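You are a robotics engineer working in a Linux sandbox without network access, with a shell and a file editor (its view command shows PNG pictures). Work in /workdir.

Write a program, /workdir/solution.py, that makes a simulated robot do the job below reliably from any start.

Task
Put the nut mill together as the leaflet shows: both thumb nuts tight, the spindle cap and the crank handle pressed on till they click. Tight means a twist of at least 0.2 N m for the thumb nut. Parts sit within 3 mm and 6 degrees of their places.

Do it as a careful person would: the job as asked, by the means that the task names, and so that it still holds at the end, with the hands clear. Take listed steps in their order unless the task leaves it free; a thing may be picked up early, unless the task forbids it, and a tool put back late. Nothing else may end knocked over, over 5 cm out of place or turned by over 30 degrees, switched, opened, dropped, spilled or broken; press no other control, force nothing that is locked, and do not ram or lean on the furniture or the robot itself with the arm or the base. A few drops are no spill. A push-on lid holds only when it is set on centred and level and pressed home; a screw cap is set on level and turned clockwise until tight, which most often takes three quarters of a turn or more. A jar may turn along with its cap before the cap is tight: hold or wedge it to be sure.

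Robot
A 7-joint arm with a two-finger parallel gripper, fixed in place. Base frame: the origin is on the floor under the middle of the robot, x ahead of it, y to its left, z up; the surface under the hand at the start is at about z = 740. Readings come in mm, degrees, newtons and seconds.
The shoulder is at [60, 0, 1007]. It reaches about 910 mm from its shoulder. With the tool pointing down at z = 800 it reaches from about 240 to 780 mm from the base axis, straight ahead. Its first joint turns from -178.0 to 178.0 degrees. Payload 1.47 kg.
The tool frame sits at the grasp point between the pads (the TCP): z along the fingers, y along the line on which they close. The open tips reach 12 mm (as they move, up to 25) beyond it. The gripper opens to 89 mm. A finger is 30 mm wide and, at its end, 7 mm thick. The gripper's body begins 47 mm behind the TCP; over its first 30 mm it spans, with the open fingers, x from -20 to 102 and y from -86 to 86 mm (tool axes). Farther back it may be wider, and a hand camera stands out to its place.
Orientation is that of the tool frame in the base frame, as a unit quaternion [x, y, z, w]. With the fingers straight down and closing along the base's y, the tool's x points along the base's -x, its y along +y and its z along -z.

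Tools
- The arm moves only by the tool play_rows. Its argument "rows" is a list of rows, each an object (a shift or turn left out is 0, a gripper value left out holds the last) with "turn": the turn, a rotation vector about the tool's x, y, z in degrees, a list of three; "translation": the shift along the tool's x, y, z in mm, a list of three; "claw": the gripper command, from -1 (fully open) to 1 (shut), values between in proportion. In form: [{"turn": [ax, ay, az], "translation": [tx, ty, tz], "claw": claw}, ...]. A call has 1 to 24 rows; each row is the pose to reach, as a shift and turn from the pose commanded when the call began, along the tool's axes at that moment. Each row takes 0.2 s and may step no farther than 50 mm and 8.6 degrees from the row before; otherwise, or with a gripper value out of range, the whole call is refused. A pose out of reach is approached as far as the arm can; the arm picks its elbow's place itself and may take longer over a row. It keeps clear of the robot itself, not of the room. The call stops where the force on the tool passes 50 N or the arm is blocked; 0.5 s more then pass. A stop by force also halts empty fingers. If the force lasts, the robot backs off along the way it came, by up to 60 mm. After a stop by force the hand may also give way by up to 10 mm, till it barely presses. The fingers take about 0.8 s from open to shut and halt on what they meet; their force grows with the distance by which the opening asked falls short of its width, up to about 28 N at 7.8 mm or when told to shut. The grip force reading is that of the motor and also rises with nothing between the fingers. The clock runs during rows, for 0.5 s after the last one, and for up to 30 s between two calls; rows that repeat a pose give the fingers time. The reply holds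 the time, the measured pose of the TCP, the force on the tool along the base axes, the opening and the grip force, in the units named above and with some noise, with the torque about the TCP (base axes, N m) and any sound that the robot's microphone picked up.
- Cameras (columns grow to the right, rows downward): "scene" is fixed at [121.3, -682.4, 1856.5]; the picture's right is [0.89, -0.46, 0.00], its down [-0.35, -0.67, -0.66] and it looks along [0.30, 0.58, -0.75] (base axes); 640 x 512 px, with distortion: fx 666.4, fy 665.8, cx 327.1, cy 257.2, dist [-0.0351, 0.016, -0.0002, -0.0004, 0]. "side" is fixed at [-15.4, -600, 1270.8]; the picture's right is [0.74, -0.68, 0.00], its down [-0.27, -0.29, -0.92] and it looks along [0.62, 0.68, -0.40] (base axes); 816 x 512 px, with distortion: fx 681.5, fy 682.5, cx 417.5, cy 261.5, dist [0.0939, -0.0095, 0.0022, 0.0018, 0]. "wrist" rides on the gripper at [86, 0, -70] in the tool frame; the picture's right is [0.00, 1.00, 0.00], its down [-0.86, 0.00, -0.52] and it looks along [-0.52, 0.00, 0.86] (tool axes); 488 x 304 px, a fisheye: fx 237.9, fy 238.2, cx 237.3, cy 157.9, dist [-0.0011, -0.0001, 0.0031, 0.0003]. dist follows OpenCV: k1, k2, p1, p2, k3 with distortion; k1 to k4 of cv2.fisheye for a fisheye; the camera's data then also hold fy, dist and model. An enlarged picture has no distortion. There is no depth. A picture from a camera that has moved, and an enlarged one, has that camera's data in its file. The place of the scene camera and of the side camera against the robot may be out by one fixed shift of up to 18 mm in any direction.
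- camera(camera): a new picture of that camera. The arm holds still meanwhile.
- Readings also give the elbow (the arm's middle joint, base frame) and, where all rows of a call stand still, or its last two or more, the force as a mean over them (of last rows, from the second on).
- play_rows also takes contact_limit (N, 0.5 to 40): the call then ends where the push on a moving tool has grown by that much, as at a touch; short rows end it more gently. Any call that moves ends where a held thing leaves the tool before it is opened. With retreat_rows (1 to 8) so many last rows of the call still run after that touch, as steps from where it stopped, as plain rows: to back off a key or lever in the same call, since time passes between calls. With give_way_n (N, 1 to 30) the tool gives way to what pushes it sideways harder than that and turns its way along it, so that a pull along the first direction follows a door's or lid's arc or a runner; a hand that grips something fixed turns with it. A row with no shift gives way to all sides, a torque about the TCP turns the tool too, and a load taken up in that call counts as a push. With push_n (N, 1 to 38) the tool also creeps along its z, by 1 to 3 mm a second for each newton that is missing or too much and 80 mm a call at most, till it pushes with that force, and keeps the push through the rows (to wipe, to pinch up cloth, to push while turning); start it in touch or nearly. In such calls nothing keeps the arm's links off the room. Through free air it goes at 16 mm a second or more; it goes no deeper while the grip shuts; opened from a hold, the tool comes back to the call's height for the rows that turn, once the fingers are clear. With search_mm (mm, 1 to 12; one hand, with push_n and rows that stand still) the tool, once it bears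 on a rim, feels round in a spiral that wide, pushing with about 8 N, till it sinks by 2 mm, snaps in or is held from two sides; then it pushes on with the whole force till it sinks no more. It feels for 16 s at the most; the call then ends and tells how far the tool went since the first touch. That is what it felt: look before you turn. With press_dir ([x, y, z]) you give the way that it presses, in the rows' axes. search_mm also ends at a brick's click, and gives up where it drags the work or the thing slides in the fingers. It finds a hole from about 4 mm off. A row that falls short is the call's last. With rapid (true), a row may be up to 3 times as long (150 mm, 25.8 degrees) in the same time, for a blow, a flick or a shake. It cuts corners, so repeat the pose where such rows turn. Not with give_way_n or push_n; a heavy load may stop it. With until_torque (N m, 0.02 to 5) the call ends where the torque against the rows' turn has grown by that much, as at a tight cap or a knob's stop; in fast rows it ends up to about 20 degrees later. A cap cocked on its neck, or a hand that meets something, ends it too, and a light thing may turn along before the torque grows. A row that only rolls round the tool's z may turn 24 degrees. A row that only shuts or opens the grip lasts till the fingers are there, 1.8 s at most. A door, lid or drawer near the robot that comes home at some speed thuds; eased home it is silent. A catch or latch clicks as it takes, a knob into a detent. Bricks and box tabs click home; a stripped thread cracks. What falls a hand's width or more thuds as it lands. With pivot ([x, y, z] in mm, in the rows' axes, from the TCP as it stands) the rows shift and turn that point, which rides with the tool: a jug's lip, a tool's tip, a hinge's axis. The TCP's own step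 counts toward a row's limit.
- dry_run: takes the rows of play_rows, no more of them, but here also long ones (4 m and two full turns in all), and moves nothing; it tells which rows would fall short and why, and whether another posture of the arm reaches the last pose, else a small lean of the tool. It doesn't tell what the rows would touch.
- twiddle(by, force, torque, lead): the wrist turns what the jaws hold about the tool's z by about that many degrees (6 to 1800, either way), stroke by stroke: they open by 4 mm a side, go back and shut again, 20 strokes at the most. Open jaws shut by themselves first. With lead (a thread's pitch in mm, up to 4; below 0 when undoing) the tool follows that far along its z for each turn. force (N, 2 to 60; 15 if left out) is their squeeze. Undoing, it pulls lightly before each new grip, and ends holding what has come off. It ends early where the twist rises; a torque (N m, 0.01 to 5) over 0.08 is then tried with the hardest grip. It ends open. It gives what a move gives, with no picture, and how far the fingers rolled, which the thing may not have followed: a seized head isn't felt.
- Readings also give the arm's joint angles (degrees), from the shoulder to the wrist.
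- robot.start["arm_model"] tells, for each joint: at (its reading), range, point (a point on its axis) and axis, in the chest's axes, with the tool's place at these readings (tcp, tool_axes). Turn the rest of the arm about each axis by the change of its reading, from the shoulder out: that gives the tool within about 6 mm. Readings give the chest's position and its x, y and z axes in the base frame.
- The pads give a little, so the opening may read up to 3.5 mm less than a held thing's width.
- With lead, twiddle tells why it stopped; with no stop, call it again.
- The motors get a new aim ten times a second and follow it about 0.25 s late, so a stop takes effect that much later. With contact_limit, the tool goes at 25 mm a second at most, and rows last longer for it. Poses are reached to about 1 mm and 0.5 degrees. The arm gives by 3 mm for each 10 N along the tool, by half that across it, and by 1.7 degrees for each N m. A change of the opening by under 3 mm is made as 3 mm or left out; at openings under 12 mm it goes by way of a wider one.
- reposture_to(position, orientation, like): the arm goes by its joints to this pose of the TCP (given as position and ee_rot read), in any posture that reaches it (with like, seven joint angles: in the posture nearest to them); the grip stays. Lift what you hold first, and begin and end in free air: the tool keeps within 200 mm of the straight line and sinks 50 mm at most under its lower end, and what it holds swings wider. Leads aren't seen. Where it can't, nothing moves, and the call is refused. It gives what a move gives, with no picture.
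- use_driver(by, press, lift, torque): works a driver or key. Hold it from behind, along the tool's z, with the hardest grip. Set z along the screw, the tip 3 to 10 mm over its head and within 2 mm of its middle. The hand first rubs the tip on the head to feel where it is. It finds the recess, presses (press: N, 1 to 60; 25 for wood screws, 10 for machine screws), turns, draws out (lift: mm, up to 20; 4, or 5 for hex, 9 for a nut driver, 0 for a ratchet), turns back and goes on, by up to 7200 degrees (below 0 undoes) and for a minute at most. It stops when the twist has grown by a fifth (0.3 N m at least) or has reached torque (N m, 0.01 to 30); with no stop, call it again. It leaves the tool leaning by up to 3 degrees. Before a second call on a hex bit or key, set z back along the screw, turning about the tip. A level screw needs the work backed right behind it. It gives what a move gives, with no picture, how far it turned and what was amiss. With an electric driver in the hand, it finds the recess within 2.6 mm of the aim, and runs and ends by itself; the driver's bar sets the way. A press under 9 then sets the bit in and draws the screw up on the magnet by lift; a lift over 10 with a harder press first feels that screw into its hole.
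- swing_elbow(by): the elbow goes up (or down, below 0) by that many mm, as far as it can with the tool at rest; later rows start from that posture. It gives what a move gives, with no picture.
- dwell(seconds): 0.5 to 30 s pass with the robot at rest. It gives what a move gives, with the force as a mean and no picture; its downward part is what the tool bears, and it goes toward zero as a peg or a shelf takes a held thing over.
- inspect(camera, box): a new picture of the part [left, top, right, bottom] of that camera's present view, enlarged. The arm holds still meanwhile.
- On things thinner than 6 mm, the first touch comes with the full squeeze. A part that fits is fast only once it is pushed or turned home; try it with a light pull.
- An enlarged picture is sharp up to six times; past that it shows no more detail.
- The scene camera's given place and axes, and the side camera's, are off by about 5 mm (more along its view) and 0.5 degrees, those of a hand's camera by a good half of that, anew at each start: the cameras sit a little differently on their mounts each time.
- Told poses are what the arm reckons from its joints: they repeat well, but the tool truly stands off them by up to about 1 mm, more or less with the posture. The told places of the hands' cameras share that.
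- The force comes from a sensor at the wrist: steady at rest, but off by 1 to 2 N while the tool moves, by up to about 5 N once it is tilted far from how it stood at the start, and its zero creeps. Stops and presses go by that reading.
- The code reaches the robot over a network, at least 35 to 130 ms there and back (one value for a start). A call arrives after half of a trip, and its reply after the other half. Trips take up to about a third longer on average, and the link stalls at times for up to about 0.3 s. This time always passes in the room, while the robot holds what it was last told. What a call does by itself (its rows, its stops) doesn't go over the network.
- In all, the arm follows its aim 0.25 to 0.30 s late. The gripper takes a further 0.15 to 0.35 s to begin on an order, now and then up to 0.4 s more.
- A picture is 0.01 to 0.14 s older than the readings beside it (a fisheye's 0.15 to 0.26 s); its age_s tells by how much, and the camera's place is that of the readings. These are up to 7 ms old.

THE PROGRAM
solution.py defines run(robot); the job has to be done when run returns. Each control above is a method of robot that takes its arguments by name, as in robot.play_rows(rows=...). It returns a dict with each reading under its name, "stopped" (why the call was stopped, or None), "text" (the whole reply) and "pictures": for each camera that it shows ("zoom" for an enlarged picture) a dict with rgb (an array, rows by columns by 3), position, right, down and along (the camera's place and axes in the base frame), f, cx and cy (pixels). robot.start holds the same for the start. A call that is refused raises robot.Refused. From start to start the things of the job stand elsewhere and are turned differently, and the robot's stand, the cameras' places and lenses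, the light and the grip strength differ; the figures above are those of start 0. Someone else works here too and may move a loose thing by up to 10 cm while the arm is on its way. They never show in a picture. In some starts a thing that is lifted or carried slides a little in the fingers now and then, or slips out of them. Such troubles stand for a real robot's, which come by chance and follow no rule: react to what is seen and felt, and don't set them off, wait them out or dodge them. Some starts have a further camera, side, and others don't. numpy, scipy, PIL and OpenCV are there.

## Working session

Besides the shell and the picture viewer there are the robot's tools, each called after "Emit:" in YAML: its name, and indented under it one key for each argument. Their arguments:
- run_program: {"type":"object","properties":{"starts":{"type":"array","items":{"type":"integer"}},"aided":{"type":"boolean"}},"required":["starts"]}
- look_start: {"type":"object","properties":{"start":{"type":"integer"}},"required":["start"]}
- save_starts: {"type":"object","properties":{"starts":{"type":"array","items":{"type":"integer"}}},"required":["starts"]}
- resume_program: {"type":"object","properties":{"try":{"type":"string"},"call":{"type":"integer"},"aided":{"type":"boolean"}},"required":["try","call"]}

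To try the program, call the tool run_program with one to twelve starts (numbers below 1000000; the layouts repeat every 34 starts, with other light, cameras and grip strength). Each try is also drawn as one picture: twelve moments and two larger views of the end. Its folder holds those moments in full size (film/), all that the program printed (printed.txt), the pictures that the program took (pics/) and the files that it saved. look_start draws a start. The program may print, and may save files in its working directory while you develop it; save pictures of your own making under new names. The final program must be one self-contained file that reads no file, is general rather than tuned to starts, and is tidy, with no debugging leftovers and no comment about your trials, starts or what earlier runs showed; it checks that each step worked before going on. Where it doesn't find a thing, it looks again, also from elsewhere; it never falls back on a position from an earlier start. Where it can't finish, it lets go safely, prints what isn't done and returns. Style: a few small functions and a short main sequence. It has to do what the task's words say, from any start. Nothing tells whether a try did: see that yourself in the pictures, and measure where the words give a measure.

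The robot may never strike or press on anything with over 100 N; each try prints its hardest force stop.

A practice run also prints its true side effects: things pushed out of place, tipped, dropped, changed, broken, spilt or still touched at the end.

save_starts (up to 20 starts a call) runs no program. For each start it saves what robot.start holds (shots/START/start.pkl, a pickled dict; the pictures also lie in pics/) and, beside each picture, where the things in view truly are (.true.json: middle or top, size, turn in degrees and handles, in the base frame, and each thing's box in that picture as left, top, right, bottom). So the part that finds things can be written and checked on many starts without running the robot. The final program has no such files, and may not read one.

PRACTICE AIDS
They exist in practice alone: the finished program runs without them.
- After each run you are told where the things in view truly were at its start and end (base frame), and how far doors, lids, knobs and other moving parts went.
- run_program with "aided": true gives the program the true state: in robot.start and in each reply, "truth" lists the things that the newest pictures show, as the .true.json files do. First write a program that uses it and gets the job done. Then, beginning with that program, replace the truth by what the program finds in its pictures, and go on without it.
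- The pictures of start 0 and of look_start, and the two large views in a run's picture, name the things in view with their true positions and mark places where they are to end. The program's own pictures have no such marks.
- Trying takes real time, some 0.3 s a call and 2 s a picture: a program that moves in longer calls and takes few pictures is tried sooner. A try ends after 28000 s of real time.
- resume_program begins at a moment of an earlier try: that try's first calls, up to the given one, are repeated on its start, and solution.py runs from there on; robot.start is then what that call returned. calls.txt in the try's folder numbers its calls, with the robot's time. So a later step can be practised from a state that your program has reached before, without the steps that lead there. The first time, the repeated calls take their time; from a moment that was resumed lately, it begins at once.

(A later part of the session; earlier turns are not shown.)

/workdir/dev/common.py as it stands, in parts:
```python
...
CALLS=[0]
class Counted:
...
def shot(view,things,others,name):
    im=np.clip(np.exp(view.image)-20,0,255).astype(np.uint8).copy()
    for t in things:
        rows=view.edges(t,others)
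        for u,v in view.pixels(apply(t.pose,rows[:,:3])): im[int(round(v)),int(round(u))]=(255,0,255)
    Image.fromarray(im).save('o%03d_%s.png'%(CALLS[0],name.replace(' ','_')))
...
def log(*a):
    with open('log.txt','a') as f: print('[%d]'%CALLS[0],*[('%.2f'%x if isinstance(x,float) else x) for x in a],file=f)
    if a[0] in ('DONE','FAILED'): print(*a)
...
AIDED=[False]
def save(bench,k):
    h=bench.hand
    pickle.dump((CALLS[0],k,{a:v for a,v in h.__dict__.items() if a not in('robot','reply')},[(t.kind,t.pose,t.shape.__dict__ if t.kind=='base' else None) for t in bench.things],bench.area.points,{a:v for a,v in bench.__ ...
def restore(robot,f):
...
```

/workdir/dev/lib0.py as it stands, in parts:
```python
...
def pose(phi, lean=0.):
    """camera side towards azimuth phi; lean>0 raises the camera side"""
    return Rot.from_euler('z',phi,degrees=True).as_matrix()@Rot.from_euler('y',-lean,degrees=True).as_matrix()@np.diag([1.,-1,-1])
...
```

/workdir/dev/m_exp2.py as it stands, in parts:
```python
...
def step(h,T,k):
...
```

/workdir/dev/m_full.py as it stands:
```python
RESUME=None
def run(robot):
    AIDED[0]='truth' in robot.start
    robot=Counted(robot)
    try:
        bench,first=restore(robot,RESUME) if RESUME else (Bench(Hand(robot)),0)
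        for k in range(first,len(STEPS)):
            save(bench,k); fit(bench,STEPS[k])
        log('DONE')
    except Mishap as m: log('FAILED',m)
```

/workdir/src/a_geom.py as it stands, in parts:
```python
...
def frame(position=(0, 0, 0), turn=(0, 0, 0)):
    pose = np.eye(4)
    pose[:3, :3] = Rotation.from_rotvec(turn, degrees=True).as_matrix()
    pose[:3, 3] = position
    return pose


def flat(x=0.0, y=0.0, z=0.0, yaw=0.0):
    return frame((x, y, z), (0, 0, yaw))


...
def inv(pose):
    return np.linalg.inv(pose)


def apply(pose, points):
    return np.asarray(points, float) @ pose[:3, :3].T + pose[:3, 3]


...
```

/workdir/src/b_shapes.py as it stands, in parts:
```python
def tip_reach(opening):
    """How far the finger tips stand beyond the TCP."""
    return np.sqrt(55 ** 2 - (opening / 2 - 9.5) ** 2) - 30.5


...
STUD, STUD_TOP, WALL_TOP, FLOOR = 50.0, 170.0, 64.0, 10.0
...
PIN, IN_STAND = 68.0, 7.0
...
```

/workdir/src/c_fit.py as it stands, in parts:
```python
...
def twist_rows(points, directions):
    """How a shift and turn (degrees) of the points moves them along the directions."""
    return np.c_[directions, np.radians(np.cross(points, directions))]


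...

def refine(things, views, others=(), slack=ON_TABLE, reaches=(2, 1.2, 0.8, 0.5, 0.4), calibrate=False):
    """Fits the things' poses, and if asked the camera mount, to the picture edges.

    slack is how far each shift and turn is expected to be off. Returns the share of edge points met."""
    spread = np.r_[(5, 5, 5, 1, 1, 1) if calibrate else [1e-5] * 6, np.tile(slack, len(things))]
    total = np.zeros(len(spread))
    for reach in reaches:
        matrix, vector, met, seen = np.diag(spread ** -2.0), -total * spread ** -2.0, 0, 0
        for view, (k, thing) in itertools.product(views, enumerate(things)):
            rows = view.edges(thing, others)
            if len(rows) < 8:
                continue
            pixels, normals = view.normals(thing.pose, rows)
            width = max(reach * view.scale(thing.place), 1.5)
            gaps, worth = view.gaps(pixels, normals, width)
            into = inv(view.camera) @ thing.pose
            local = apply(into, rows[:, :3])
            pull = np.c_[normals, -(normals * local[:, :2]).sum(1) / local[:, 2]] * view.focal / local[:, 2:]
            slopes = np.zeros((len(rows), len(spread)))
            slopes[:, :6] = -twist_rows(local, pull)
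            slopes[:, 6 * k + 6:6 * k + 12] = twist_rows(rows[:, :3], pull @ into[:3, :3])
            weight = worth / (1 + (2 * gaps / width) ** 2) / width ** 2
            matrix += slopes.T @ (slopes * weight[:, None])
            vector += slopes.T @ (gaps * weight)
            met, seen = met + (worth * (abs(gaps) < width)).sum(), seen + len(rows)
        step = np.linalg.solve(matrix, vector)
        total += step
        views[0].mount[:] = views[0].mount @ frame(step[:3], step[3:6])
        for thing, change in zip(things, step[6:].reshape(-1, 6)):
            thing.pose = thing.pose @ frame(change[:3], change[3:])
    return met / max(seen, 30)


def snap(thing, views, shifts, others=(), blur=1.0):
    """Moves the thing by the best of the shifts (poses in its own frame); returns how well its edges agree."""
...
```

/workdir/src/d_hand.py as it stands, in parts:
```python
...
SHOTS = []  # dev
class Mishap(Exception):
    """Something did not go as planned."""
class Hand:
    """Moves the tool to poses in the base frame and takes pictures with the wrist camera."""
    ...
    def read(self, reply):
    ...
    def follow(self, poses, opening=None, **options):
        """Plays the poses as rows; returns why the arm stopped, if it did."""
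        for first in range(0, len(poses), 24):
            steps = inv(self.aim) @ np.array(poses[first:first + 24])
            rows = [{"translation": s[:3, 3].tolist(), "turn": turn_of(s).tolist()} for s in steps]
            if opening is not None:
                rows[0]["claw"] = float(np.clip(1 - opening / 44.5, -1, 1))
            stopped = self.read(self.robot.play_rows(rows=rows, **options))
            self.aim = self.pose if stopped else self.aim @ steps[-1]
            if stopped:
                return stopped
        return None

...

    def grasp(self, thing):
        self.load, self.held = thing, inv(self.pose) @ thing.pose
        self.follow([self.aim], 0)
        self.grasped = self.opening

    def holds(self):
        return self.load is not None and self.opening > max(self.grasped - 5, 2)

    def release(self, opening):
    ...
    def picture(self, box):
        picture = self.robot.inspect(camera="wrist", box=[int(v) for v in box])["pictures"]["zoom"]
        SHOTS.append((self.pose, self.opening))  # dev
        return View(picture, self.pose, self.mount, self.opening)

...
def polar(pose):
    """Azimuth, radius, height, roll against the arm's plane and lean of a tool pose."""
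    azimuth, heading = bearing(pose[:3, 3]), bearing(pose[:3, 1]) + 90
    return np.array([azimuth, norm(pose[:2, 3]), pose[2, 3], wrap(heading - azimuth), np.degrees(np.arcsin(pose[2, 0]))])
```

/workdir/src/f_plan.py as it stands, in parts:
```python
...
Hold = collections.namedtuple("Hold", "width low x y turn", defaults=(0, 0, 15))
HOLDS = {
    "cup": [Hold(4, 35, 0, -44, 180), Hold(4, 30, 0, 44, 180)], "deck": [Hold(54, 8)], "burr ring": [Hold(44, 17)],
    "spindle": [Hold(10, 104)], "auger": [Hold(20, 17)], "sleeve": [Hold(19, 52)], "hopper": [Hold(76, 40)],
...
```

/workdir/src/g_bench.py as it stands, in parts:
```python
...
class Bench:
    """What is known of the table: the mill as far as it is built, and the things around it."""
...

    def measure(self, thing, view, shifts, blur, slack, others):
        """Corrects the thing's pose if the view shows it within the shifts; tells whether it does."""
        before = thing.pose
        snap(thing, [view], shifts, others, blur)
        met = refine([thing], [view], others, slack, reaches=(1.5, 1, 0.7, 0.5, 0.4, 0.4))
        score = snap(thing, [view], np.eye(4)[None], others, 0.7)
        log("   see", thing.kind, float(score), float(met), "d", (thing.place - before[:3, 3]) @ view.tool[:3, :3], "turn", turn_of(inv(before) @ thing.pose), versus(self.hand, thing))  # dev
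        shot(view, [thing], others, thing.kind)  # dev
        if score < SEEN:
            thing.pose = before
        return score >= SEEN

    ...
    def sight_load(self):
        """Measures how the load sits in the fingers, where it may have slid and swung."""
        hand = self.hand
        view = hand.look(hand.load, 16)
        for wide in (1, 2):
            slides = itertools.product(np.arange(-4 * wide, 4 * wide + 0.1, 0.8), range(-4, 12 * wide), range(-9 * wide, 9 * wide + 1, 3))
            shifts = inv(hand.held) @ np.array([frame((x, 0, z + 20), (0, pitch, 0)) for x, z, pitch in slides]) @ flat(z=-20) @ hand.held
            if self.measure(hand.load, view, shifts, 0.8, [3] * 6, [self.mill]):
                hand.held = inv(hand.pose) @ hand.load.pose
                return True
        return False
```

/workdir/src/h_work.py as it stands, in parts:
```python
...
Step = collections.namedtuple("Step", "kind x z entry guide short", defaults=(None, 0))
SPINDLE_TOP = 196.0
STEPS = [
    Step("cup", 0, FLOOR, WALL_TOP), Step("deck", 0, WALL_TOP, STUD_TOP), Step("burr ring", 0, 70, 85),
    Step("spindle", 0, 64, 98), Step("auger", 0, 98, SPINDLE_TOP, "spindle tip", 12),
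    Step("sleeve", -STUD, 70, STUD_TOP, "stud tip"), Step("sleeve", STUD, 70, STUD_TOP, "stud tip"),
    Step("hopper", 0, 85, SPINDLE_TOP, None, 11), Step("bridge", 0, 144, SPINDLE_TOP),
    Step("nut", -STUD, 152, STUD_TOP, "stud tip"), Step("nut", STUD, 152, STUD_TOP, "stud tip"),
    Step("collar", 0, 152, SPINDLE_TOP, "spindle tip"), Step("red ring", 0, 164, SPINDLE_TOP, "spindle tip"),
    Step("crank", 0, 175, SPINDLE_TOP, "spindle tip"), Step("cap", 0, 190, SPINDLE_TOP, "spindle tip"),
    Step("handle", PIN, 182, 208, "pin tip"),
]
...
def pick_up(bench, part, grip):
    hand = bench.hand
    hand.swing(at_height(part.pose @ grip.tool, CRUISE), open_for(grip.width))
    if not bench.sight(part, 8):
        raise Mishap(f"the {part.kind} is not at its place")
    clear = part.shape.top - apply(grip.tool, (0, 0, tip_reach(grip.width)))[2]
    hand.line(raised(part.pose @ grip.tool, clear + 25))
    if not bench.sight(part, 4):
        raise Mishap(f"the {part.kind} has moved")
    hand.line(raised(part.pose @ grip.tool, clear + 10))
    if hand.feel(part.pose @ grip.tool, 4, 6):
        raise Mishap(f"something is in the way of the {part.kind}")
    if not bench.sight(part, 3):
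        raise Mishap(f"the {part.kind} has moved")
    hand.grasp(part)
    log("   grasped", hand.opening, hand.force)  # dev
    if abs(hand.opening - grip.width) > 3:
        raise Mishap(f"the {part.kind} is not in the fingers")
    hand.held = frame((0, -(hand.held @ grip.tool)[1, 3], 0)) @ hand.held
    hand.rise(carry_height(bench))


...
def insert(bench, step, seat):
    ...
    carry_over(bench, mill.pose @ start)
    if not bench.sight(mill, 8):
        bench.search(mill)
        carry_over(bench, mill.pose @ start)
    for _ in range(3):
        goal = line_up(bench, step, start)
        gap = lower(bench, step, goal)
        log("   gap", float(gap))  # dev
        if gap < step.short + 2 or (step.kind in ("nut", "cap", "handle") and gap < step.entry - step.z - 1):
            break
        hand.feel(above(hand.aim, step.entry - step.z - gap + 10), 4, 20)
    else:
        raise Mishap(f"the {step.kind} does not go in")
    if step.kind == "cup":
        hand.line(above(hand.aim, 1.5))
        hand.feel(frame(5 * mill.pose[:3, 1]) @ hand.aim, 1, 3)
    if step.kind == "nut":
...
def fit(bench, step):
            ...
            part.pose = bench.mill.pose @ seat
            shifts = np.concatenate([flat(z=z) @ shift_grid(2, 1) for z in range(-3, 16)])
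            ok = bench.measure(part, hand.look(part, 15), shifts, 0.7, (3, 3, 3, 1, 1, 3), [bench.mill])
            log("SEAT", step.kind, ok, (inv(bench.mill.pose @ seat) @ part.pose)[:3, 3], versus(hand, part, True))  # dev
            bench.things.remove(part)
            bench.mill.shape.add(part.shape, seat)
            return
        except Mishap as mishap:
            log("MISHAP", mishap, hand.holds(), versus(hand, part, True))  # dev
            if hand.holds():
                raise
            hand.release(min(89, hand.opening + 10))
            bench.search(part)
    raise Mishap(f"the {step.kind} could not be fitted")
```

```bash
cd /workdir; python3 - <<'E'
def sub(f,*pairs):
    s=open(f).read()
    for a,b in pairs:
        assert a in s,(f,a)
        s=s.replace(a,b)
    open(f,'w').write(s)
open('dev/sub.py','w').write('''def sub(f,*pairs):
    s=open(f).read()
    for a,b in pairs:
        assert a in s,(f,a)
        s=s.replace(a,b)
    open(f,'w').write(s)
''')
sub('src/b_shapes.py',('** 2) - 30.5','** 2) - 29.5'))
sub('src/f_plan.py',('Hold(4, 35, 0, -44, 180)','Hold(4, 36.5, 0, -44, 180)'))
sub('src/c_fit.py',
 ('reaches=(2, 1.2, 0.8, 0.5, 0.4), calibrate=False):','reaches=(2, 1.2, 0.8, 0.5, 0.4), calibrate=False, pivot=np.eye(4)):'),
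 ('slack is how far each shift and turn is expected to be off. Returns the share of edge points met.','slack is how far each shift and turn of the pivot is expected to be off. Returns the share of edge points met.'),
 ('twist_rows(rows[:, :3], pull @ into[:3, :3])','twist_rows(apply(inv(pivot), rows[:, :3]), pull @ (into @ pivot)[:3, :3])'),
 ('thing.pose = thing.pose @ frame(change[:3], change[3:])','thing.pose = thing.pose @ pivot @ frame(change[:3], change[3:]) @ inv(pivot)'))
sub('src/d_hand.py',
 ('''            if stopped:
                return stopped
        return None''','''            if self.load and self.opening < self.least:
                self.load = None
                raise Mishap("the part has slipped out of the fingers")
            if stopped:
                return stopped
        return None'''),
 ('''    def grasp(self, thing):
        self.load, self.held = thing, inv(self.pose) @ thing.pose
        self.follow([self.aim], 0)
        self.grasped = self.opening

    def holds(self):
        return self.load is not None and self.opening > max(self.grasped - 5, 2)
''','''    def grasp(self, thing, grip):
        """Shuts the fingers, which centres the thing between them."""
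        self.follow([self.aim], 0)
        log("   grasped", self.opening, self.force)  # dev
        if abs(self.opening - grip.width) > 3:
            raise Mishap(f"the {thing.kind} is not in the fingers")
        held = inv(self.pose) @ thing.pose
        self.load, self.held, self.least = thing, frame((0, -(held @ grip.tool)[1, 3], 0)) @ held, grip.width / 2
        self.pads = flat(*apply(grip.tool, (0, 0, tip_reach(grip.width) - 6)), polar(grip.tool)[[0, 3]].sum())
'''),
 ('''        SHOTS.append((self.pose, self.opening))  # dev''','''        SHOTS.append((self.pose, self.opening))  # dev'''))
sub('src/g_bench.py',
 ('def measure(self, thing, view, shifts, blur, slack, others):','def measure(self, thing, view, shifts, blur, slack, others, pivot=np.eye(4)):'),
 ('''        snap(thing, [view], shifts, others, blur)
        met = refine([thing], [view], others, slack, reaches=(1.5, 1, 0.7, 0.5, 0.4, 0.4))''','''        snap(thing, [view], pivot @ shifts @ inv(pivot), others, blur)
        met = refine([thing], [view], others, slack, (1.5, 1, 0.7, 0.5, 0.4, 0.4), pivot=pivot)'''),
 ('''        shot(view, [thing], others, thing.kind)  # dev
''','''        shot(view, [thing], others, thing.kind)  # dev
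        note(self, thing, before, score, others)  # dev
'''),
 ('''        for wide in (1, 2):
            slides = itertools.product(np.arange(-4 * wide, 4 * wide + 0.1, 0.8), range(-4, 12 * wide), range(-9 * wide, 9 * wide + 1, 3))
            shifts = inv(hand.held) @ np.array([frame((x, 0, z + 20), (0, pitch, 0)) for x, z, pitch in slides]) @ flat(z=-20) @ hand.held
            if self.measure(hand.load, view, shifts, 0.8, [3] * 6, [self.mill]):
''','''        for sideways, down, swing in ((0, 13, 8), (7, 22, 20)):
            slides = itertools.product(range(-sideways, sideways + 1), np.arange(-down, 4.0), range(-swing, swing + 1, 2))
            shifts = np.array([frame((x, 0, z), (0, pitch, 0)) for x, z, pitch in slides])
            if self.measure(hand.load, view, shifts, 0.8, (0.07 + sideways, 1, 3, 0.5, 1, 1), [self.mill], hand.pads):
'''))
sub('src/h_work.py',
 ('''    hand.grasp(part)
    log("   grasped", hand.opening, hand.force)  # dev
    if abs(hand.opening - grip.width) > 3:
        raise Mishap(f"the {part.kind} is not in the fingers")
    hand.held = frame((0, -(hand.held @ grip.tool)[1, 3], 0)) @ hand.held
''','''    hand.grasp(part, grip)
'''),
 ('hand.holds()','bool(hand.load)'),
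 ('SPINDLE_TOP = 196.0','SPINDLE_TOP = 200.0'),
 ('''Step("cup", 0, FLOOR, WALL_TOP), Step("deck", 0, WALL_TOP, STUD_TOP), Step("burr ring", 0, 70, 85),
    Step("spindle", 0, 64, 98), Step("auger", 0, 98, SPINDLE_TOP, "spindle tip", 12),
    Step("sleeve", -STUD, 70, STUD_TOP, "stud tip"), Step("sleeve", STUD, 70, STUD_TOP, "stud tip"),
    Step("hopper", 0, 85, SPINDLE_TOP, None, 11), Step("bridge", 0, 144, SPINDLE_TOP),
    Step("nut", -STUD, 152, STUD_TOP, "stud tip"), Step("nut", STUD, 152, STUD_TOP, "stud tip"),
    Step("collar", 0, 152, SPINDLE_TOP, "spindle tip"), Step("red ring", 0, 164, SPINDLE_TOP, "spindle tip"),
    Step("crank", 0, 175, SPINDLE_TOP, "spindle tip"), Step("cap", 0, 190, SPINDLE_TOP, "spindle tip"),
    Step("handle", PIN, 182, 208, "pin tip"),''','''Step("cup", 0, 12, 66), Step("deck", 0, 66, STUD_TOP), Step("burr ring", 0, 72, 87),
    Step("spindle", 0, 68, 100), Step("auger", 0, 102, SPINDLE_TOP, "spindle tip", 11),
    Step("sleeve", -STUD, 72, STUD_TOP, "stud tip"), Step("sleeve", STUD, 72, STUD_TOP, "stud tip"),
    Step("hopper", 0, 87, SPINDLE_TOP, None, 11), Step("bridge", 0, 146, SPINDLE_TOP),
    Step("nut", -STUD, 154, STUD_TOP, "stud tip"), Step("nut", STUD, 154, STUD_TOP, "stud tip"),
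    Step("collar", 0, 154, SPINDLE_TOP, "spindle tip"), Step("red ring", 0, 166, SPINDLE_TOP, "spindle tip"),
    Step("crank", 0, 177, SPINDLE_TOP, "spindle tip"), Step("cap", 0, 192, SPINDLE_TOP, "spindle tip"),
    Step("handle", PIN, 184, 210, "pin tip"),'''),
 ('if gap < step.short + 2 or','if gap < step.short + 4.5 or'),
 ('''            if bool(hand.load):
                raise
''','''            if bool(hand.load):
                raise
            hand.picture((0, 0, 488, 304))  # dev
'''))
open('dev/common.py','a').write('''
MEAS=[]
def note(b,t,before,score,others):
    h=b.hand
    MEAS.append(dict(shot=len(SHOTS)-1,call=CALLS[0],kind=t.kind,before=before,after=t.pose.copy(),score=score,others=[(o.kind,o.pose.copy()) for o in others],load=h.load is t,pads=getattr(h,'pads',None),truth=h.reply.get('truth'),step=STEP[0],mount=h.mount.copy()))
STEP=[0]
''')
open('dev/m_full.py','w').write('''RESUME=None
def run(robot):
    AIDED[0]='truth' in robot.start
    robot=Counted(robot)
    try:
        bench,first=restore(robot,RESUME) if RESUME else (Bench(Hand(robot)),0)
        for k in range(first,len(STEPS)):
            STEP[0]=k; save(bench,k); fit(bench,STEPS[k])
        log('DONE')
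    except Mishap as m: log('FAILED',m)
    finally: pickle.dump((SHOTS,MEAS),open('meas.pkl','wb'))
''')
E
dev/build.sh dev/common.py dev/m_full.py
```

```text
(no output)
```

Emit:
run_program:
  starts: [0,4,9]
  aided: true

```text
start 0: the program crashed; ended at 925 s after 427 calls; force stops 0; side effects: mill bush is still touched; picture: runs/014_start0/film.png
truly, at the start (base frame, mm): nut mill base middle [516.0, 129.0, 825.0], turned -91.0 degrees; meal cup middle [450.0, 320.0, 764.0], turned -72.0 degrees; mill deck middle [675.0, 301.0, 750.0], turned -90.0 degrees; burr ring middle [389.0, 82.0, 754.0], turned -139.0 degrees; burr spindle middle [718.0, 194.0, 813.0], turned -88.0 degrees; feed auger middle [547.0, -166.0, 756.0], turned -84.0 degrees; copper hopper middle [736.0, -177.0, 766.0], turned -127.0 degrees; spacer sleeve middle [658.0, -84.0, 777.0], turned -66.0 degrees; spacer sleeve middle [726.0, -26.0, 777.0], turned -116.0 degrees; mill bridge middle [673.0, 80.0, 744.0], turned -85.0 degrees; blue thrust collar middle [452.0, -71.0, 746.0], turned 178.0 degrees; red setting ring middle [602.0, -61.0, 745.0], turned 143.0 degrees; mill crank middle [530.0, -25.0, 756.0], turned 83.0 degrees; thumb nut middle [424.0, -23.0, 747.0], turned 171.0 degrees; thumb nut middle [385.0, 150.0, 747.0], turned 12.0 degrees; spindle cap middle [673.0, -25.0, 749.0], turned 26.0 degrees
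truly, at the end (base frame, mm): nut mill base middle [516.0, 129.0, 825.0], turned -91.0 degrees; meal cup middle [505.0, 130.0, 776.0], turned -91.0 degrees; mill deck middle [516.0, 130.0, 816.0], turned -91.0 degrees; burr ring middle [516.0, 129.0, 826.0], turned -140.0 degrees; burr spindle middle [517.0, 130.0, 874.0], turned -29.0 degrees; feed auger middle [516.0, 130.0, 857.0], turned -63.0 degrees; copper hopper middle [517.0, 130.0, 853.0], turned -81.0 degrees; spacer sleeve middle [518.0, 179.0, 849.0], turned -7.0 degrees; spacer sleeve middle [516.0, 79.0, 849.0], turned 2.0 degrees; mill bridge middle [517.0, 129.0, 890.0], turned -91.0 degrees; blue thrust collar middle [517.0, 131.0, 900.0], turned -152.0 degrees; red setting ring middle [602.0, -61.0, 745.0], turned 143.0 degrees; mill crank middle [530.0, -25.0, 756.0], turned 83.0 degrees; thumb nut middle [516.0, 79.0, 901.0], turned -111.0 degrees; thumb nut middle [517.0, 179.0, 901.0], turned 26.0 degrees; spindle cap middle [673.0, -25.0, 749.0], turned 26.0 degrees
Traceback (most recent call last):
  File "solution.py", line 1165, in run
    STEP[0]=k; save(bench,k); fit(bench,STEPS[k])
                              ~~~^^^^^^^^^^^^^^^^
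  File "solution.py", line 1086, in fit
    insert(bench, step, seat)
    ~~~~~~^^^^^^^^^^^^^^^^^^^
  File "solution.py", line 1037, in insert
    gap = lower(bench, step, goal)
  File "solution.py", line 1024, in lower
    bench.sight_load()
    ~~~~~~~~~~~~~~~~^^
  File "solution.py", line 929, in sight_load
    if self.measure(hand.load, view, shifts, 0.8, (0.07 + sideways, 1, 3, 0.5, 1, 1), [self.mill], hand.pads):
       ~~~~~~~~~~~~^^^^^^^^^^^^^^^^^^^^^^^^^^^^^^^^^^^^^^^^^^^^^^^^^^^^^^^^^^^^^^^^^^^^^^^^^^^^^^^^^^^^^^^^^^
  File "solution.py", line 911, in measure
    shot(view, [thing], others, thing.kind)  # dev
    ~~~~^^^^^^^^^^^^^^^^^^^^^^^^^^^^^^^^^^^
  File "solution.py", line 1124, in shot
    for u,v in view.pixels(apply(t.pose,rows[:,:3])): im[int(round(v)),int(round(u))]=(255,0,255)
               ~~~~~~~~~~~^^^^^^^^^^^^^^^^^^^^^^^^^^
  File "solution.py", line 326, in pixels
    local = cv2.transform(np.reshape(points, (-1, 1, 3)), inv(self.camera)[:3]).reshape(np.shape(points))
            ^^^^^^^^^^^^^^^^^^^^^^^^^^^^^^^^^^^^^^^^^^^^^^^^^^^^^^^^^^^^^^^^^^^^^^^^^^^
AttributeError: 'NoneType' object has no attribute 'reshape'

start 4: the program crashed; ended at 987 s after 478 calls; force stops 0; side effects: mill crank is still touched; picture: runs/014_start4/film.png
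truly, at the start (base frame, mm): nut mill base middle [530.0, 60.0, 825.0], turned -90.0 degrees; meal cup middle [345.0, 183.0, 764.0], turned -33.0 degrees; mill deck middle [664.0, 256.0, 750.0], turned -100.0 degrees; burr ring middle [374.0, -23.0, 754.0], turned 45.0 degrees; burr spindle middle [715.0, 89.0, 813.0], turned -90.0 degrees; feed auger middle [677.0, -121.0, 756.0], turned 55.0 degrees; copper hopper middle [731.0, -224.0, 766.0], turned -127.0 degrees; spacer sleeve middle [692.0, -33.0, 777.0], turned -78.0 degrees; spacer sleeve middle [736.0, -121.0, 777.0], turned -71.0 degrees; mill bridge middle [651.0, 73.0, 744.0], turned -93.0 degrees; blue thrust collar middle [449.0, -212.0, 746.0], turned 92.0 degrees; red setting ring middle [291.0, -185.0, 745.0], turned -60.0 degrees; mill crank middle [614.0, -178.0, 756.0], turned -1.0 degrees; thumb nut middle [500.0, 250.0, 747.0], turned -51.0 degrees; thumb nut middle [565.0, -46.0, 747.0], turned 149.0 degrees; spindle cap middle [491.0, -243.0, 749.0], turned -22.0 degrees
truly, at the end (base frame, mm): nut mill base middle [530.0, 60.0, 825.0], turned -90.0 degrees; meal cup middle [517.0, 60.0, 776.0], turned -90.0 degrees; mill deck middle [530.0, 61.0, 816.0], turned -89.0 degrees; burr ring middle [530.0, 61.0, 826.0], turned 91.0 degrees; burr spindle middle [530.0, 61.0, 874.0], turned -89.0 degrees; feed auger middle [530.0, 61.0, 857.0], turned 92.0 degrees; copper hopper middle [530.0, 61.0, 853.0], turned -79.0 degrees; spacer sleeve middle [529.0, 111.0, 849.0], turned -16.0 degrees; spacer sleeve middle [529.0, 11.0, 849.0], turned 34.0 degrees; mill bridge middle [529.0, 61.0, 890.0], turned 90.0 degrees; blue thrust collar middle [530.0, 61.0, 900.0], turned -128.0 degrees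; red setting ring middle [530.0, 61.0, 911.0], turned 30.0 degrees; mill crank middle [530.0, 28.0, 991.0], turned -90.0 degrees; thumb nut middle [530.0, 10.0, 901.0], turned -16.0 degrees; thumb nut middle [530.0, 110.0, 901.0], turned -57.0 degrees; spindle cap middle [491.0, -243.0, 749.0], turned -22.0 degrees
Traceback (most recent call last):
  File "solution.py", line 1165, in run
    STEP[0]=k; save(bench,k); fit(bench,STEPS[k])
                              ~~~^^^^^^^^^^^^^^^^
  File "solution.py", line 1086, in fit
    insert(bench, step, seat)
    ~~~~~~^^^^^^^^^^^^^^^^^^^
  File "solution.py", line 1036, in insert
    goal = line_up(bench, step, start)
  File "solution.py", line 1008, in line_up
    if bench.measure(tip, hand.look(tip, 12), shift_grid(6, 0.5), 0.6, ON_TABLE, [hand.load]):
       ~~~~~~~~~~~~~^^^^^^^^^^^^^^^^^^^^^^^^^^^^^^^^^^^^^^^^^^^^^^^^^^^^^^^^^^^^^^^^^^^^^^^^^
  File "solution.py", line 911, in measure
    shot(view, [thing], others, thing.kind)  # dev
    ~~~~^^^^^^^^^^^^^^^^^^^^^^^^^^^^^^^^^^^
  File "solution.py", line 1124, in shot
    for u,v in view.pixels(apply(t.pose,rows[:,:3])): im[int(round(v)),int(round(u))]=(255,0,255)
               ~~~~~~~~~~~^^^^^^^^^^^^^^^^^^^^^^^^^^
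  File "solution.py", line 326, in pixels
    local = cv2.transform(np.reshape(points, (-1, 1, 3)), inv(self.camera)[:3]).reshape(np.shape(points))
            ^^^^^^^^^^^^^^^^^^^^^^^^^^^^^^^^^^^^^^^^^^^^^^^^^^^^^^^^^^^^^^^^^^^^^^^^^^^
AttributeError: 'NoneType' object has no attribute 'reshape'

start 9: the program crashed; ended at 145 s after 91 calls; force stops 0; side effects: none; picture: runs/014_start9/film.png
truly, at the start (base frame, mm): nut mill base middle [577.0, 153.0, 825.0], turned -89.0 degrees; meal cup middle [575.0, 365.0, 764.0], turned -85.0 degrees; mill deck middle [723.0, 357.0, 750.0], turned -93.0 degrees; burr ring middle [541.0, 270.0, 754.0], turned -109.0 degrees; burr spindle middle [764.0, 222.0, 813.0], turned -94.0 degrees; feed auger middle [458.0, 57.0, 756.0], turned -109.0 degrees; copper hopper middle [578.0, -32.0, 766.0], turned 116.0 degrees; spacer sleeve middle [778.0, 121.0, 777.0], turned -74.0 degrees; spacer sleeve middle [690.0, -50.0, 777.0], turned -57.0 degrees; mill bridge middle [725.0, 99.0, 744.0], turned -84.0 degrees; blue thrust collar middle [665.0, 45.0, 746.0], turned 60.0 degrees; red setting ring middle [673.0, -130.0, 745.0], turned -37.0 degrees; mill crank middle [439.0, 129.0, 756.0], turned -31.0 degrees; thumb nut middle [477.0, 297.0, 747.0], turned -60.0 degrees; thumb nut middle [695.0, 207.0, 747.0], turned 37.0 degrees; spindle cap middle [385.0, 60.0, 749.0], turned -19.0 degrees
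truly, at the end (base frame, mm): nut mill base middle [577.0, 153.0, 825.0], turned -89.0 degrees; meal cup middle [565.0, 153.0, 776.0], turned -88.0 degrees; mill deck middle [723.0, 357.0, 750.0], turned -93.0 degrees; burr ring middle [541.0, 270.0, 754.0], turned -109.0 degrees; burr spindle middle [764.0, 222.0, 813.0], turned -94.0 degrees; feed auger middle [458.0, 57.0, 756.0], turned -109.0 degrees; copper hopper middle [578.0, -32.0, 766.0], turned 116.0 degrees; spacer sleeve middle [778.0, 121.0, 777.0], turned -74.0 degrees; spacer sleeve middle [690.0, -50.0, 777.0], turned -57.0 degrees; mill bridge middle [725.0, 99.0, 744.0], turned -84.0 degrees; blue thrust collar middle [665.0, 45.0, 746.0], turned 60.0 degrees; red setting ring middle [673.0, -130.0, 745.0], turned -37.0 degrees; mill crank middle [439.0, 129.0, 756.0], turned -31.0 degrees; thumb nut middle [477.0, 297.0, 747.0], turned -60.0 degrees; thumb nut middle [695.0, 207.0, 747.0], turned 37.0 degrees; spindle cap middle [385.0, 60.0, 749.0], turned -19.0 degrees
Traceback (most recent call last):
  File "solution.py", line 1165, in run
    STEP[0]=k; save(bench,k); fit(bench,STEPS[k])
                              ~~~^^^^^^^^^^^^^^^^
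  File "solution.py", line 1079, in fit
    log("regrip", step.kind, float(grip.cost), polar(part.pose @ grip.tool), polar(grip.goal @ grip.tool))  # dev
                                   ^^^^^^^^^
AttributeError: 'NoneType' object has no attribute 'cost'
```

```bash
cd /workdir; for s in 0 4; do grep "SEAT\|gap\|MISHAP\|plan\|=== step 0\|regrip" runs/014_start$s/log.txt | cut -c1-130; done; grep -A32 "=== step 9" runs/014_start4/log.txt | cut -c1-330
```

```text
[60] === step 0 t 72.30
[60] plan cup 2.76 [ 36.54 520.73 801.49  71.41   0.  ] [ 15.38 491.25 813.49  73.75   0.  ]
[84]    gap 0.58
[91] SEAT cup True [-1.8  -2.74  2.74] TRUE [-0.8 -0.  12. ] tilt 0 yaw 0.0
[91] plan deck 4.17 [ 24.02 740.4  770.64  20.63   0.  ] [ 14.14 533.28 836.64  30.16   0.  ]
[96] MISHAP the deck has moved False TRUE [-175.2   67.     0. ] tilt 0 yaw 4.0
[111] plan deck 4.17 [ 27.42 660.16 770.64  20.58   0.  ] [ 14.14 533.28 836.64  30.16   0.  ]
[135]    gap -0.26
[139] SEAT deck True [ 0.35 -0.76  0.71] TRUE [-1. -0. 66.] tilt 0 yaw 0.0
[139] plan burr ring 6.42 [ 11.88 398.31 781.06  33.12   0.  ] [ 14.13 532.9  853.06  30.08   0.  ]
[163]    gap 0.02
[167] SEAT burr ring True [-0.45 -0.36  0.15] TRUE [ 0. -0. 72.] tilt 0 yaw -49.0
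[167] plan spindle 1.70 [ 15.13 745.5  876.32  -0.13   0.  ] [ 14.12 533.43 937.32  59.97   0.  ]
[191]    gap -0.90
[195] SEAT spindle True [1.28 0.08 0.8 ] TRUE [-1.  1. 68.] tilt 0 yaw 62.0
[195] plan auger 7.20 [-16.91 573.27 784.34   1.91   8.  ] [ 14.12 533.08 897.34   0.12   8.  ]
[220]    gap 13.44
[224] SEAT auger True [ 2.36 -0.43  8.88] TRUE [ -1.  -0. 101.] tilt 0 yaw 28.0
[224] plan sleeve 2.45 [ -7.31 664.88 817.5    7.31   0.  ] [ 19.12 548.98 889.5   39.84  -0.  ]
[249]    gap -0.13
[253] SEAT sleeve True [ 1.47 -0.13  3.2 ] TRUE [-50.    1.1  72. ] tilt 0 yaw 84.0
[253] plan sleeve 2.79 [ -2.02 727.98 817.5  -57.98   0.  ] [  8.76 522.76 889.5   50.48  -0.  ]
[278]    gap 0.24
[282] SEAT sleeve True [-0.05 -0.94  1.4 ] TRUE [50.   0.9 72. ] tilt 0 yaw 93.0
[282] plan hopper 7.68 [-13.53 758.78 799.46  13.53   8.  ] [ 14.17 534.1  897.46  29.74   8.  ]
[306]    gap 11.18
[310] SEAT hopper True [ 0.87 -0.33 -0.39] TRUE [-1.  1. 87.] tilt 0 yaw 10.0
[310] plan bridge 3.70 [  6.77 678.53 766.82  87.82   0.  ] [ 14.12 533.43 912.82  74.99  -0.  ]
[334]    gap -0.26
[338] SEAT bridge True [ 0.69 -0.37 -0.09] TRUE [ -0.   1. 146.] tilt 0 yaw 1.0
[338] plan nut 4.70 [ 21.32 414.11 767.35  23.68   0.  ] [ 19.15 547.98 921.35  70.06  -0.  ]
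[363]    gap 7.72
[370] SEAT nut True [-1.4  -1.23  1.7 ] TRUE [-50.    0.1 154. ] tilt 0 yaw 117.0
[370] plan nut 5.29 [ -3.15 425.42 767.35 -11.85  -0.  ] [  8.79 522.32 921.35  80.49  -0.  ]
[395]    gap 7.24
[402] SEAT nut True [-1.91  0.61  1.77] TRUE [ 50.    0.9 154. ] tilt 0 yaw -20.0
[402] plan collar 5.64 [ -8.9  458.62 767.44  68.9    0.  ] [ 14.14 533.19 921.44  75.37  -0.  ]
[60] === step 0 t 68.70
[60] plan cup 2.81 [ 25.34 362.49 801.49 -58.06  -0.  ] [  7.04 490.26 813.49 -97.     0.  ]
[66] MISHAP the cup has moved False TRUE [-217.1 -199.8    0. ] tilt 0 yaw 56.0
[81] plan cup 2.89 [ 38.3  388.72 801.49 -72.3    0.  ] [  7.04 490.26 813.49 -97.     0.  ]
[105]    gap -0.48
[112] SEAT cup True [ 1.47 -2.18  0.79] TRUE [ 0. -1. 12.] tilt 0 yaw 0.0
[112] plan deck 4.18 [ 21.03 711.65 770.64  14.49   0.  ] [  6.43 533.21 836.64  38.88   0.  ]
[136]    gap -0.50
[140] SEAT deck True [ 0.3   0.34 -0.4 ] TRUE [-1.  0. 66.] tilt 0 yaw 1.0
[140] plan burr ring 5.74 [ -3.55 375.13 781.06   3.55  -0.  ] [  6.51 534.36 853.06  38.83   0.  ]
[164]    gap 0.04
[168] SEAT burr ring True [ 0.38  0.53 -0.4 ] TRUE [-1.  0. 72.] tilt 0 yaw -179.0
[168] plan spindle 1.73 [  7.07 721.17 876.32  -7.07   0.  ] [  6.5  534.36 937.32  -6.05   0.  ]
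[192]    gap -0.36
[196] SEAT spindle True [1.66 0.13 0.49] TRUE [-1.  0. 68.] tilt 0 yaw 1.0
[196] plan auger 7.65 [-10.18 687.76 784.34  -4.82   8.  ] [  6.49 534.11 897.34   9.03   8.  ]
[221]    gap -9.89
[225] SEAT auger True [ 3.08 -1.12  6.12] TRUE [  0.   0. 101.] tilt 0 yaw -178.0
[225] plan sleeve 2.48 [ -2.76 693.07 817.5    2.76  -0.  ] [ 11.76 542.09 889.5   48.59   0.  ]
[250]    gap -0.26
[254] SEAT sleeve True [0.79 0.19 2.95] TRUE [-51.  -1.  72.] tilt 0 yaw 74.0
[254] plan sleeve 2.91 [ -9.31 746.95 817.5  -35.69   0.  ] [  1.17 531.07 889.5   59.1    0.  ]
[279]    gap -0.07
[283] SEAT sleeve True [0.37 0.2  1.6 ] TRUE [49.  0. 72.] tilt 0 yaw 124.0
[283] plan hopper 7.58 [-17.01 766.02 799.46  17.01   8.  ] [  6.61 534.79 897.46  38.92   8.  ]
[307]    gap 11.69
[311] SEAT hopper True [ 0.54 -0.8  -0.06] TRUE [-1.  1. 87.] tilt 0 yaw 11.0
[311] plan bridge 10.83 [  6.37 655.81 768.66 -99.18   8.  ] [  6.54 533.99 914.66  83.91   8.  ]
[336]    gap -0.78
[340] SEAT bridge True [-0.07 -0.68 -0.71] TRUE [ -1.  -1. 146.] tilt 0 yaw -180.0
[340] plan nut 9.88 [ -4.65 566.98 767.35 -85.35  -0.  ] [ 11.83 541.89 921.35  78.34  -0.  ]
[365]    gap 7.75
[372] SEAT nut True [1.09 1.65 1.46] TRUE [-50.   0. 154.] tilt 0 yaw 33.0
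[372] plan nut 4.26 [ 26.57 559.54 767.35   3.43   0.  ] [  1.18 530.95 921.35  89.31  -0.  ]
[397]    gap 7.55
[404] SEAT nut True [-1.88  0.48  0.84] TRUE [ 50.   0. 154.] tilt 0 yaw 74.0
[404] plan collar 5.27 [-25.3  496.93 767.44  -4.7   -0.  ] [  6.56 533.82 921.44  83.57  -0.  ]
[429]    gap 0.07
[433] SEAT collar True [ 1.19 -1.64  0.91] TRUE [ -1.   0. 154.] tilt 0 yaw -38.0
[433] plan red ring 2.50 [-32.48 345.69 766.34   2.48  -0.  ] [  6.53 533.72 932.34  53.65  -0.  ]
[458]    gap -0.16
[462] SEAT red ring True [ 0.89 -0.53 -0.33] TRUE [ -1.   0. 166.] tilt 0 yaw 120.0
[462] plan crank 9.06 [-16.99 608.82 767.49  16.84  -0.  ] [  6.54 534.07 944.49 -96.36   0.  ]
[340] === step 9 t 497.20
[340] plan nut 9.88 [ -4.65 566.98 767.35 -85.35  -0.  ] [ 11.83 541.89 921.35  78.34  -0.  ]
[343]    see nut 0.82 0.89 d [-0.41  1.56  0.  ] turn [0. 0. 0.] err [-1.5  0.4 -0. ] t0
[345]    see nut 0.83 0.97 d [ 0.91 -0.42  0.  ] turn [0. 0. 0.] err [-1.  -0.5 -0. ] t0
[348]       feel False left [-0.37  0.58  0.25] f [-0.76  0.21  0.23] 41.50
[349]    see nut 0.74 0.98 d [ 0.1  -0.19 -0.  ] turn [-0.  0. -0.] err [-0.8 -0.6 -0. ] t0
[350]    grasped 26.80 [-0.72  0.23  0.34]
[354]    see nut 0.62 0.98 d [ 0.01  0.58 -0.02] turn [-0.13  0.01 -0.  ] err [0.8 1.6 0. ] t0
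[355]    see base 0.56 0.76 d [-0.11 -0.31 -0.  ] turn [ 0.   -0.    0.45] err [0.2 1.  0. ] t0
[357]    see base 0.49 0.76 d [-0.04  0.19  0.  ] turn [ 0.   -0.   -0.13] err [0.4 1.  0. ] t0
[358]    see stud tip 0.51 0.97 d [-0.37  0.6   0.  ] turn [ 0. -0.  0.] 
[359]    see nut 0.65 0.98 d [-0.01  0.01 -0.02] turn [ 0.02 -0.02 -0.  ] err [ 0.4  1.1 -0.1] t0
[362]       feel False left [-0.69  0.74  0.84] f [1.81 1.88 0.33] 26.80
[364]       feel True left [-0.19  0.94  2.54] f [ 2.5   1.31 -0.57] 26.80
[364]    lowered to 8.04
[365]    see nut 0.69 0.98 d [-0.06  0.01  0.29] turn [ 0.37 -0.03 -0.  ] err [0.5 1.5 0.8] t0
[365]    gap 7.75
[366]       > ['fingers rolled: 1180.0', 'strokes: 7'] [-0.75  0.15  0.05] 41.20
[366]    twiddle t: 600.6
position: [530.2, 111.2, 925.2]
ee_rot: [0.085, 0.996, -0.006, 0.006]
contact_force: [-0.8, 0.6, 0.2]
mean force: [-0.75, 0.15, 0.05]
torque: [-0.07, -0.1, -0.01]
gripper_width: 41.2
gripper_force: 0.1
joint angles: [-91.6, -54.7, 83.8, 114.3, 54.9, 80.1, 164.8]
elbow: [118.9, 234.0, 1180.9]
chest position: [0.2, 0.0, 1006.9]
chest axes: [[1.0, 0.0, 0.0], [0.0, 1.0, 0.0], [0.0, 0.0, 1.0]]
fingers rolled: 1180.0
strokes: 7 -4.50 dict_keys(['stopped', 'text', 't', 'position', 'ee_rot', 'contact_force', 'mean force', 'torque', 'gripper_width', 'gripper_force', 'joint angles', 'elbow', 'chest position', 'chest axes', 'fingers rolled', 'strokes', 'truth', 'pictures'])
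[367]       > ['fingers rolled: 890.0', 'strokes: 6'] [-0.32  0.17  0.17] 39.20
```

```bash
cd /workdir; for s in 4 0; do grep -A200 "=== step 9" runs/014_start$s/log.txt | grep "twiddle\|joint\|strokes:\|torque\|position\|stop\|SEAT\|ee_rot" | cut -c1-120 | sed 's/dict_keys.*//' ; done | head -90; grep -A22 "=== step 4" runs/014_start4/log.txt | cut -c1-140
```

```text
[366]       > ['fingers rolled: 1180.0', 'strokes: 7'] [-0.75  0.15  0.05] 41.20
[366]    twiddle t: 600.6
position: [530.2, 111.2, 925.2]
ee_rot: [0.085, 0.996, -0.006, 0.006]
torque: [-0.07, -0.1, -0.01]
joint angles: [-91.6, -54.7, 83.8, 114.3, 54.9, 80.1, 164.8]
chest position: [0.2, 0.0, 1006.9]
strokes: 7 -4.50 
[367]       > ['fingers rolled: 890.0', 'strokes: 6'] [-0.32  0.17  0.17] 39.20
[367]    twiddle t: 661.7
position: [529.2, 110.9, 923.0]
ee_rot: [0.003, 1.0, -0.004, 0.003]
torque: [-0.01, -0.04, -0.01]
joint angles: [-91.6, -53.8, 84.4, 114.5, 54.3, 79.5, 155.6]
chest position: [0.2, 0.0, 1006.9]
strokes: 6 -2.20 
[368]       > ['fingers rolled: 131.0', 'strokes: 3', 'stopped: the twist at the wrist rose to the torque asked for'] [-
[368]    twiddle t: 687.0
position: [529.7, 111.8, 922.8]
ee_rot: [-0.674, 0.738, -0.004, -0.004]
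torque: [-0.02, -0.07, -0.01]
joint angles: [-90.8, -37.8, 91.7, 115.6, 40.5, 68.9, 79.4]
chest position: [0.2, 0.0, 1006.9]
strokes: 3
stopped: the twist at the wrist rose to the torque asked for -0.20 
[372] SEAT nut True [1.09 1.65 1.46] TRUE [-50.   0. 154.] tilt 0 yaw 33.0
[398]       > ['fingers rolled: 1190.0', 'strokes: 7'] [-0.44  0.21  0.14] 40.00
[398]    twiddle t: 791.4
position: [530.1, 11.1, 925.7]
ee_rot: [0.173, 0.985, -0.003, 0.006]
torque: [-0.05, 0.02, -0.01]
joint angles: [-100.4, -52.2, 82.7, 117.4, 53.0, 78.1, 163.3]
chest position: [0.2, 0.0, 1006.9]
strokes: 7 -3.60 
[399]       > ['fingers rolled: 900.0', 'strokes: 6'] [-0.63  0.34  0.16] 39.20
[399]    twiddle t: 852.3
position: [529.8, 11.0, 923.1]
ee_rot: [0.177, 0.984, -0.006, 0.003]
torque: [-0.05, -0.08, -0.01]
joint angles: [-100.6, -51.6, 83.5, 117.2, 52.3, 77.6, 164.4]
chest position: [0.2, 0.0, 1006.9]
strokes: 6 -2.60 
[400]       > ['fingers rolled: 107.0', 'strokes: 3', 'stopped: the twist at the wrist rose to the torque asked for'] [-
[400]    twiddle t: 877.6
position: [529.7, 11.3, 922.9]
ee_rot: [0.713, -0.701, 0.003, 0.002]
torque: [-0.05, -0.03, -0.01]
joint angles: [-98.5, -28.6, 91.6, 119.7, 32.0, 63.2, 66.7]
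chest position: [0.2, 0.0, 1006.9]
strokes: 3
stopped: the twist at the wrist rose to the torque asked for -0.20 
[404] SEAT nut True [-1.88  0.48  0.84] TRUE [ 50.   0. 154.] tilt 0 yaw 74.0
[433] SEAT collar True [ 1.19 -1.64  0.91] TRUE [ -1.   0. 154.] tilt 0 yaw -38.0
[462] SEAT red ring True [ 0.89 -0.53 -0.33] TRUE [ -1.   0. 166.] tilt 0 yaw 120.0
[364]       > ['fingers rolled: 1120.0', 'strokes: 7'] [-0.03 -0.68  0.36] 39.20
[364]    twiddle t: 601.6
position: [517.2, 179.6, 925.4]
ee_rot: [-0.412, 0.911, -0.008, 0.0]
torque: [0.09, 0.03, -0.01]
joint angles: [18.7, 6.5, 3.2, 116.2, -1.5, 57.3, 154.1]
chest position: [0.0, -0.0, 1006.9]
strokes: 7 -3.60 
[365]       > ['fingers rolled: 900.0', 'strokes: 6'] [ 0.18 -0.34  0.24] 39.20
[365]    twiddle t: 663.7
position: [517.2, 179.2, 922.3]
ee_rot: [-0.41, 0.912, -0.004, -0.006]
torque: [0.06, 0.02, -0.01]
joint angles: [19.3, 7.1, 2.4, 115.8, -0.9, 57.7, 153.7]
chest position: [0.0, -0.0, 1006.9]
strokes: 6 -3.10 
[366]       > ['fingers rolled: 153.0', 'strokes: 3', 'stopped: the twist at the wrist rose to the torque asked for'] [ 
[366]    twiddle t: 690.5
position: [517.7, 179.6, 921.4]
ee_rot: [0.74, -0.673, 0.001, 0.004]
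torque: [0.07, 0.06, -0.01]
joint angles: [16.8, 7.1, 4.9, 116.1, -1.1, 57.2, 106.9]
chest position: [0.0, -0.0, 1006.9]
strokes: 3
stopped: the twist at the wrist rose to the torque asked for -0.90 
[370] SEAT nut True [-1.4  -1.23  1.7 ] TRUE [-50.    0.1 154. ] tilt 0 yaw 117.0
[396]       > ['fingers rolled: 1130.0', 'strokes: 7'] [ 0.09 -0.33  0.28] 39.20
[396]    twiddle t: 795.0
position: [515.9, 79.4, 926.0]
ee_rot: [-0.33, 0.944, -0.002, 0.004]
torque: [0.05, 0.04, -0.01]
joint angles: [10.1, 0.9, -0.1, 123.1, -0.2, 55.5, 151.6]
chest position: [0.0, -0.0, 1006.9]
strokes: 7 -3.40 
[397]       > ['fingers rolled: 900.0', 'strokes: 6'] [ 0.22 -0.5   0.32] 39.20
[397]    twiddle t: 857.4
[196] === step 4 t 285.40
[196] plan auger 7.65 [-10.18 687.76 784.34  -4.82   8.  ] [  6.49 534.11 897.34   9.03   8.  ]
[198]    see auger 0.80 0.77 d [0.04 0.23 0.01] turn [0. 0. 0.] err [ 0.  -0.9 -0. ] t0
[200]    see auger 0.70 0.81 d [ 0.54 -0.26  0.08] turn [ 0.  0. -0.] err [ 0.6 -0.7 -0. ] t0
[203]       feel False left [-0.09  1.51  0.76] f [-0.86  0.71  0.09] 34.00
[204]    see auger 0.54 0.85 d [ 0.05 -0.08  0.01] turn [ 0.  0. -0.] err [ 0.7 -0.7 -0. ] t0
[205]    grasped 18.80 [-0.89  0.72  0.16]
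[208]    see auger 0.50 0.82 d [-0.92  0.5  -0.32] turn [0.35 2.15 0.02] err [ 0.5 -0.6 -0.1] t0
[209]    see base 0.64 0.85 d [-0.09 -0.14 -0.01] turn [ 0.   -0.   -0.03] err [0.7 0.5 0. ] t0
[211]    see base 0.61 0.81 d [0.33 0.16 0.06] turn [ 0.   -0.   -0.14] err [1.  0.4 0. ] t0
[212]    see spindle tip 0.37 0.86 d [ 0.05 -0.35  0.01] turn [ 0.  0. -0.] 
[213]    see auger 0.48 0.84 d [ 0.09  0.16 -0.16] turn [ 0.07 -0.2   0.01] err [0.7 0.4 0.7] t2
[216]       feel False left [-0.92  0.72  1.07] f [-0.65  0.8   0.43] 18.80
[218]       feel False left [-0.62  0.92  0.37] f [-0.71  0.81  0.62] 18.80
[220]       feel False left [-0.22  0.52  0.47] f [-0.82  0.87  0.54] 18.80
[220]    lowered to 11.48
[221]    see auger 0.38 0.73 d [-2.86 -0.1  11.5 ] turn [ 0.72  1.79 -0.  ] err [  0.2   0.1 -11.4] t2
[221]    see auger 0.56 0.72 d [-9.17  0.3  20.05] turn [ 3.99 15.91  0.05] err [ -4.2  -1.6 -20.9] t2
[221]    gap -9.89
[224]    see auger 0.79 0.74 d [ 4.32  0.28 -5.42] turn [ 0.55  0.03 -0.  ] err [4.2 1.  7.1] t0
[225] SEAT auger True [ 3.08 -1.12  6.12] TRUE [  0.   0. 101.] tilt 0 yaw -178.0
[225] === step 5 t 326.00
[225] plan sleeve 2.48 [ -2.76 693.07 817.5    2.76  -0.  ] [ 11.76 542.09 889.5   48.59   0.  ]
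```

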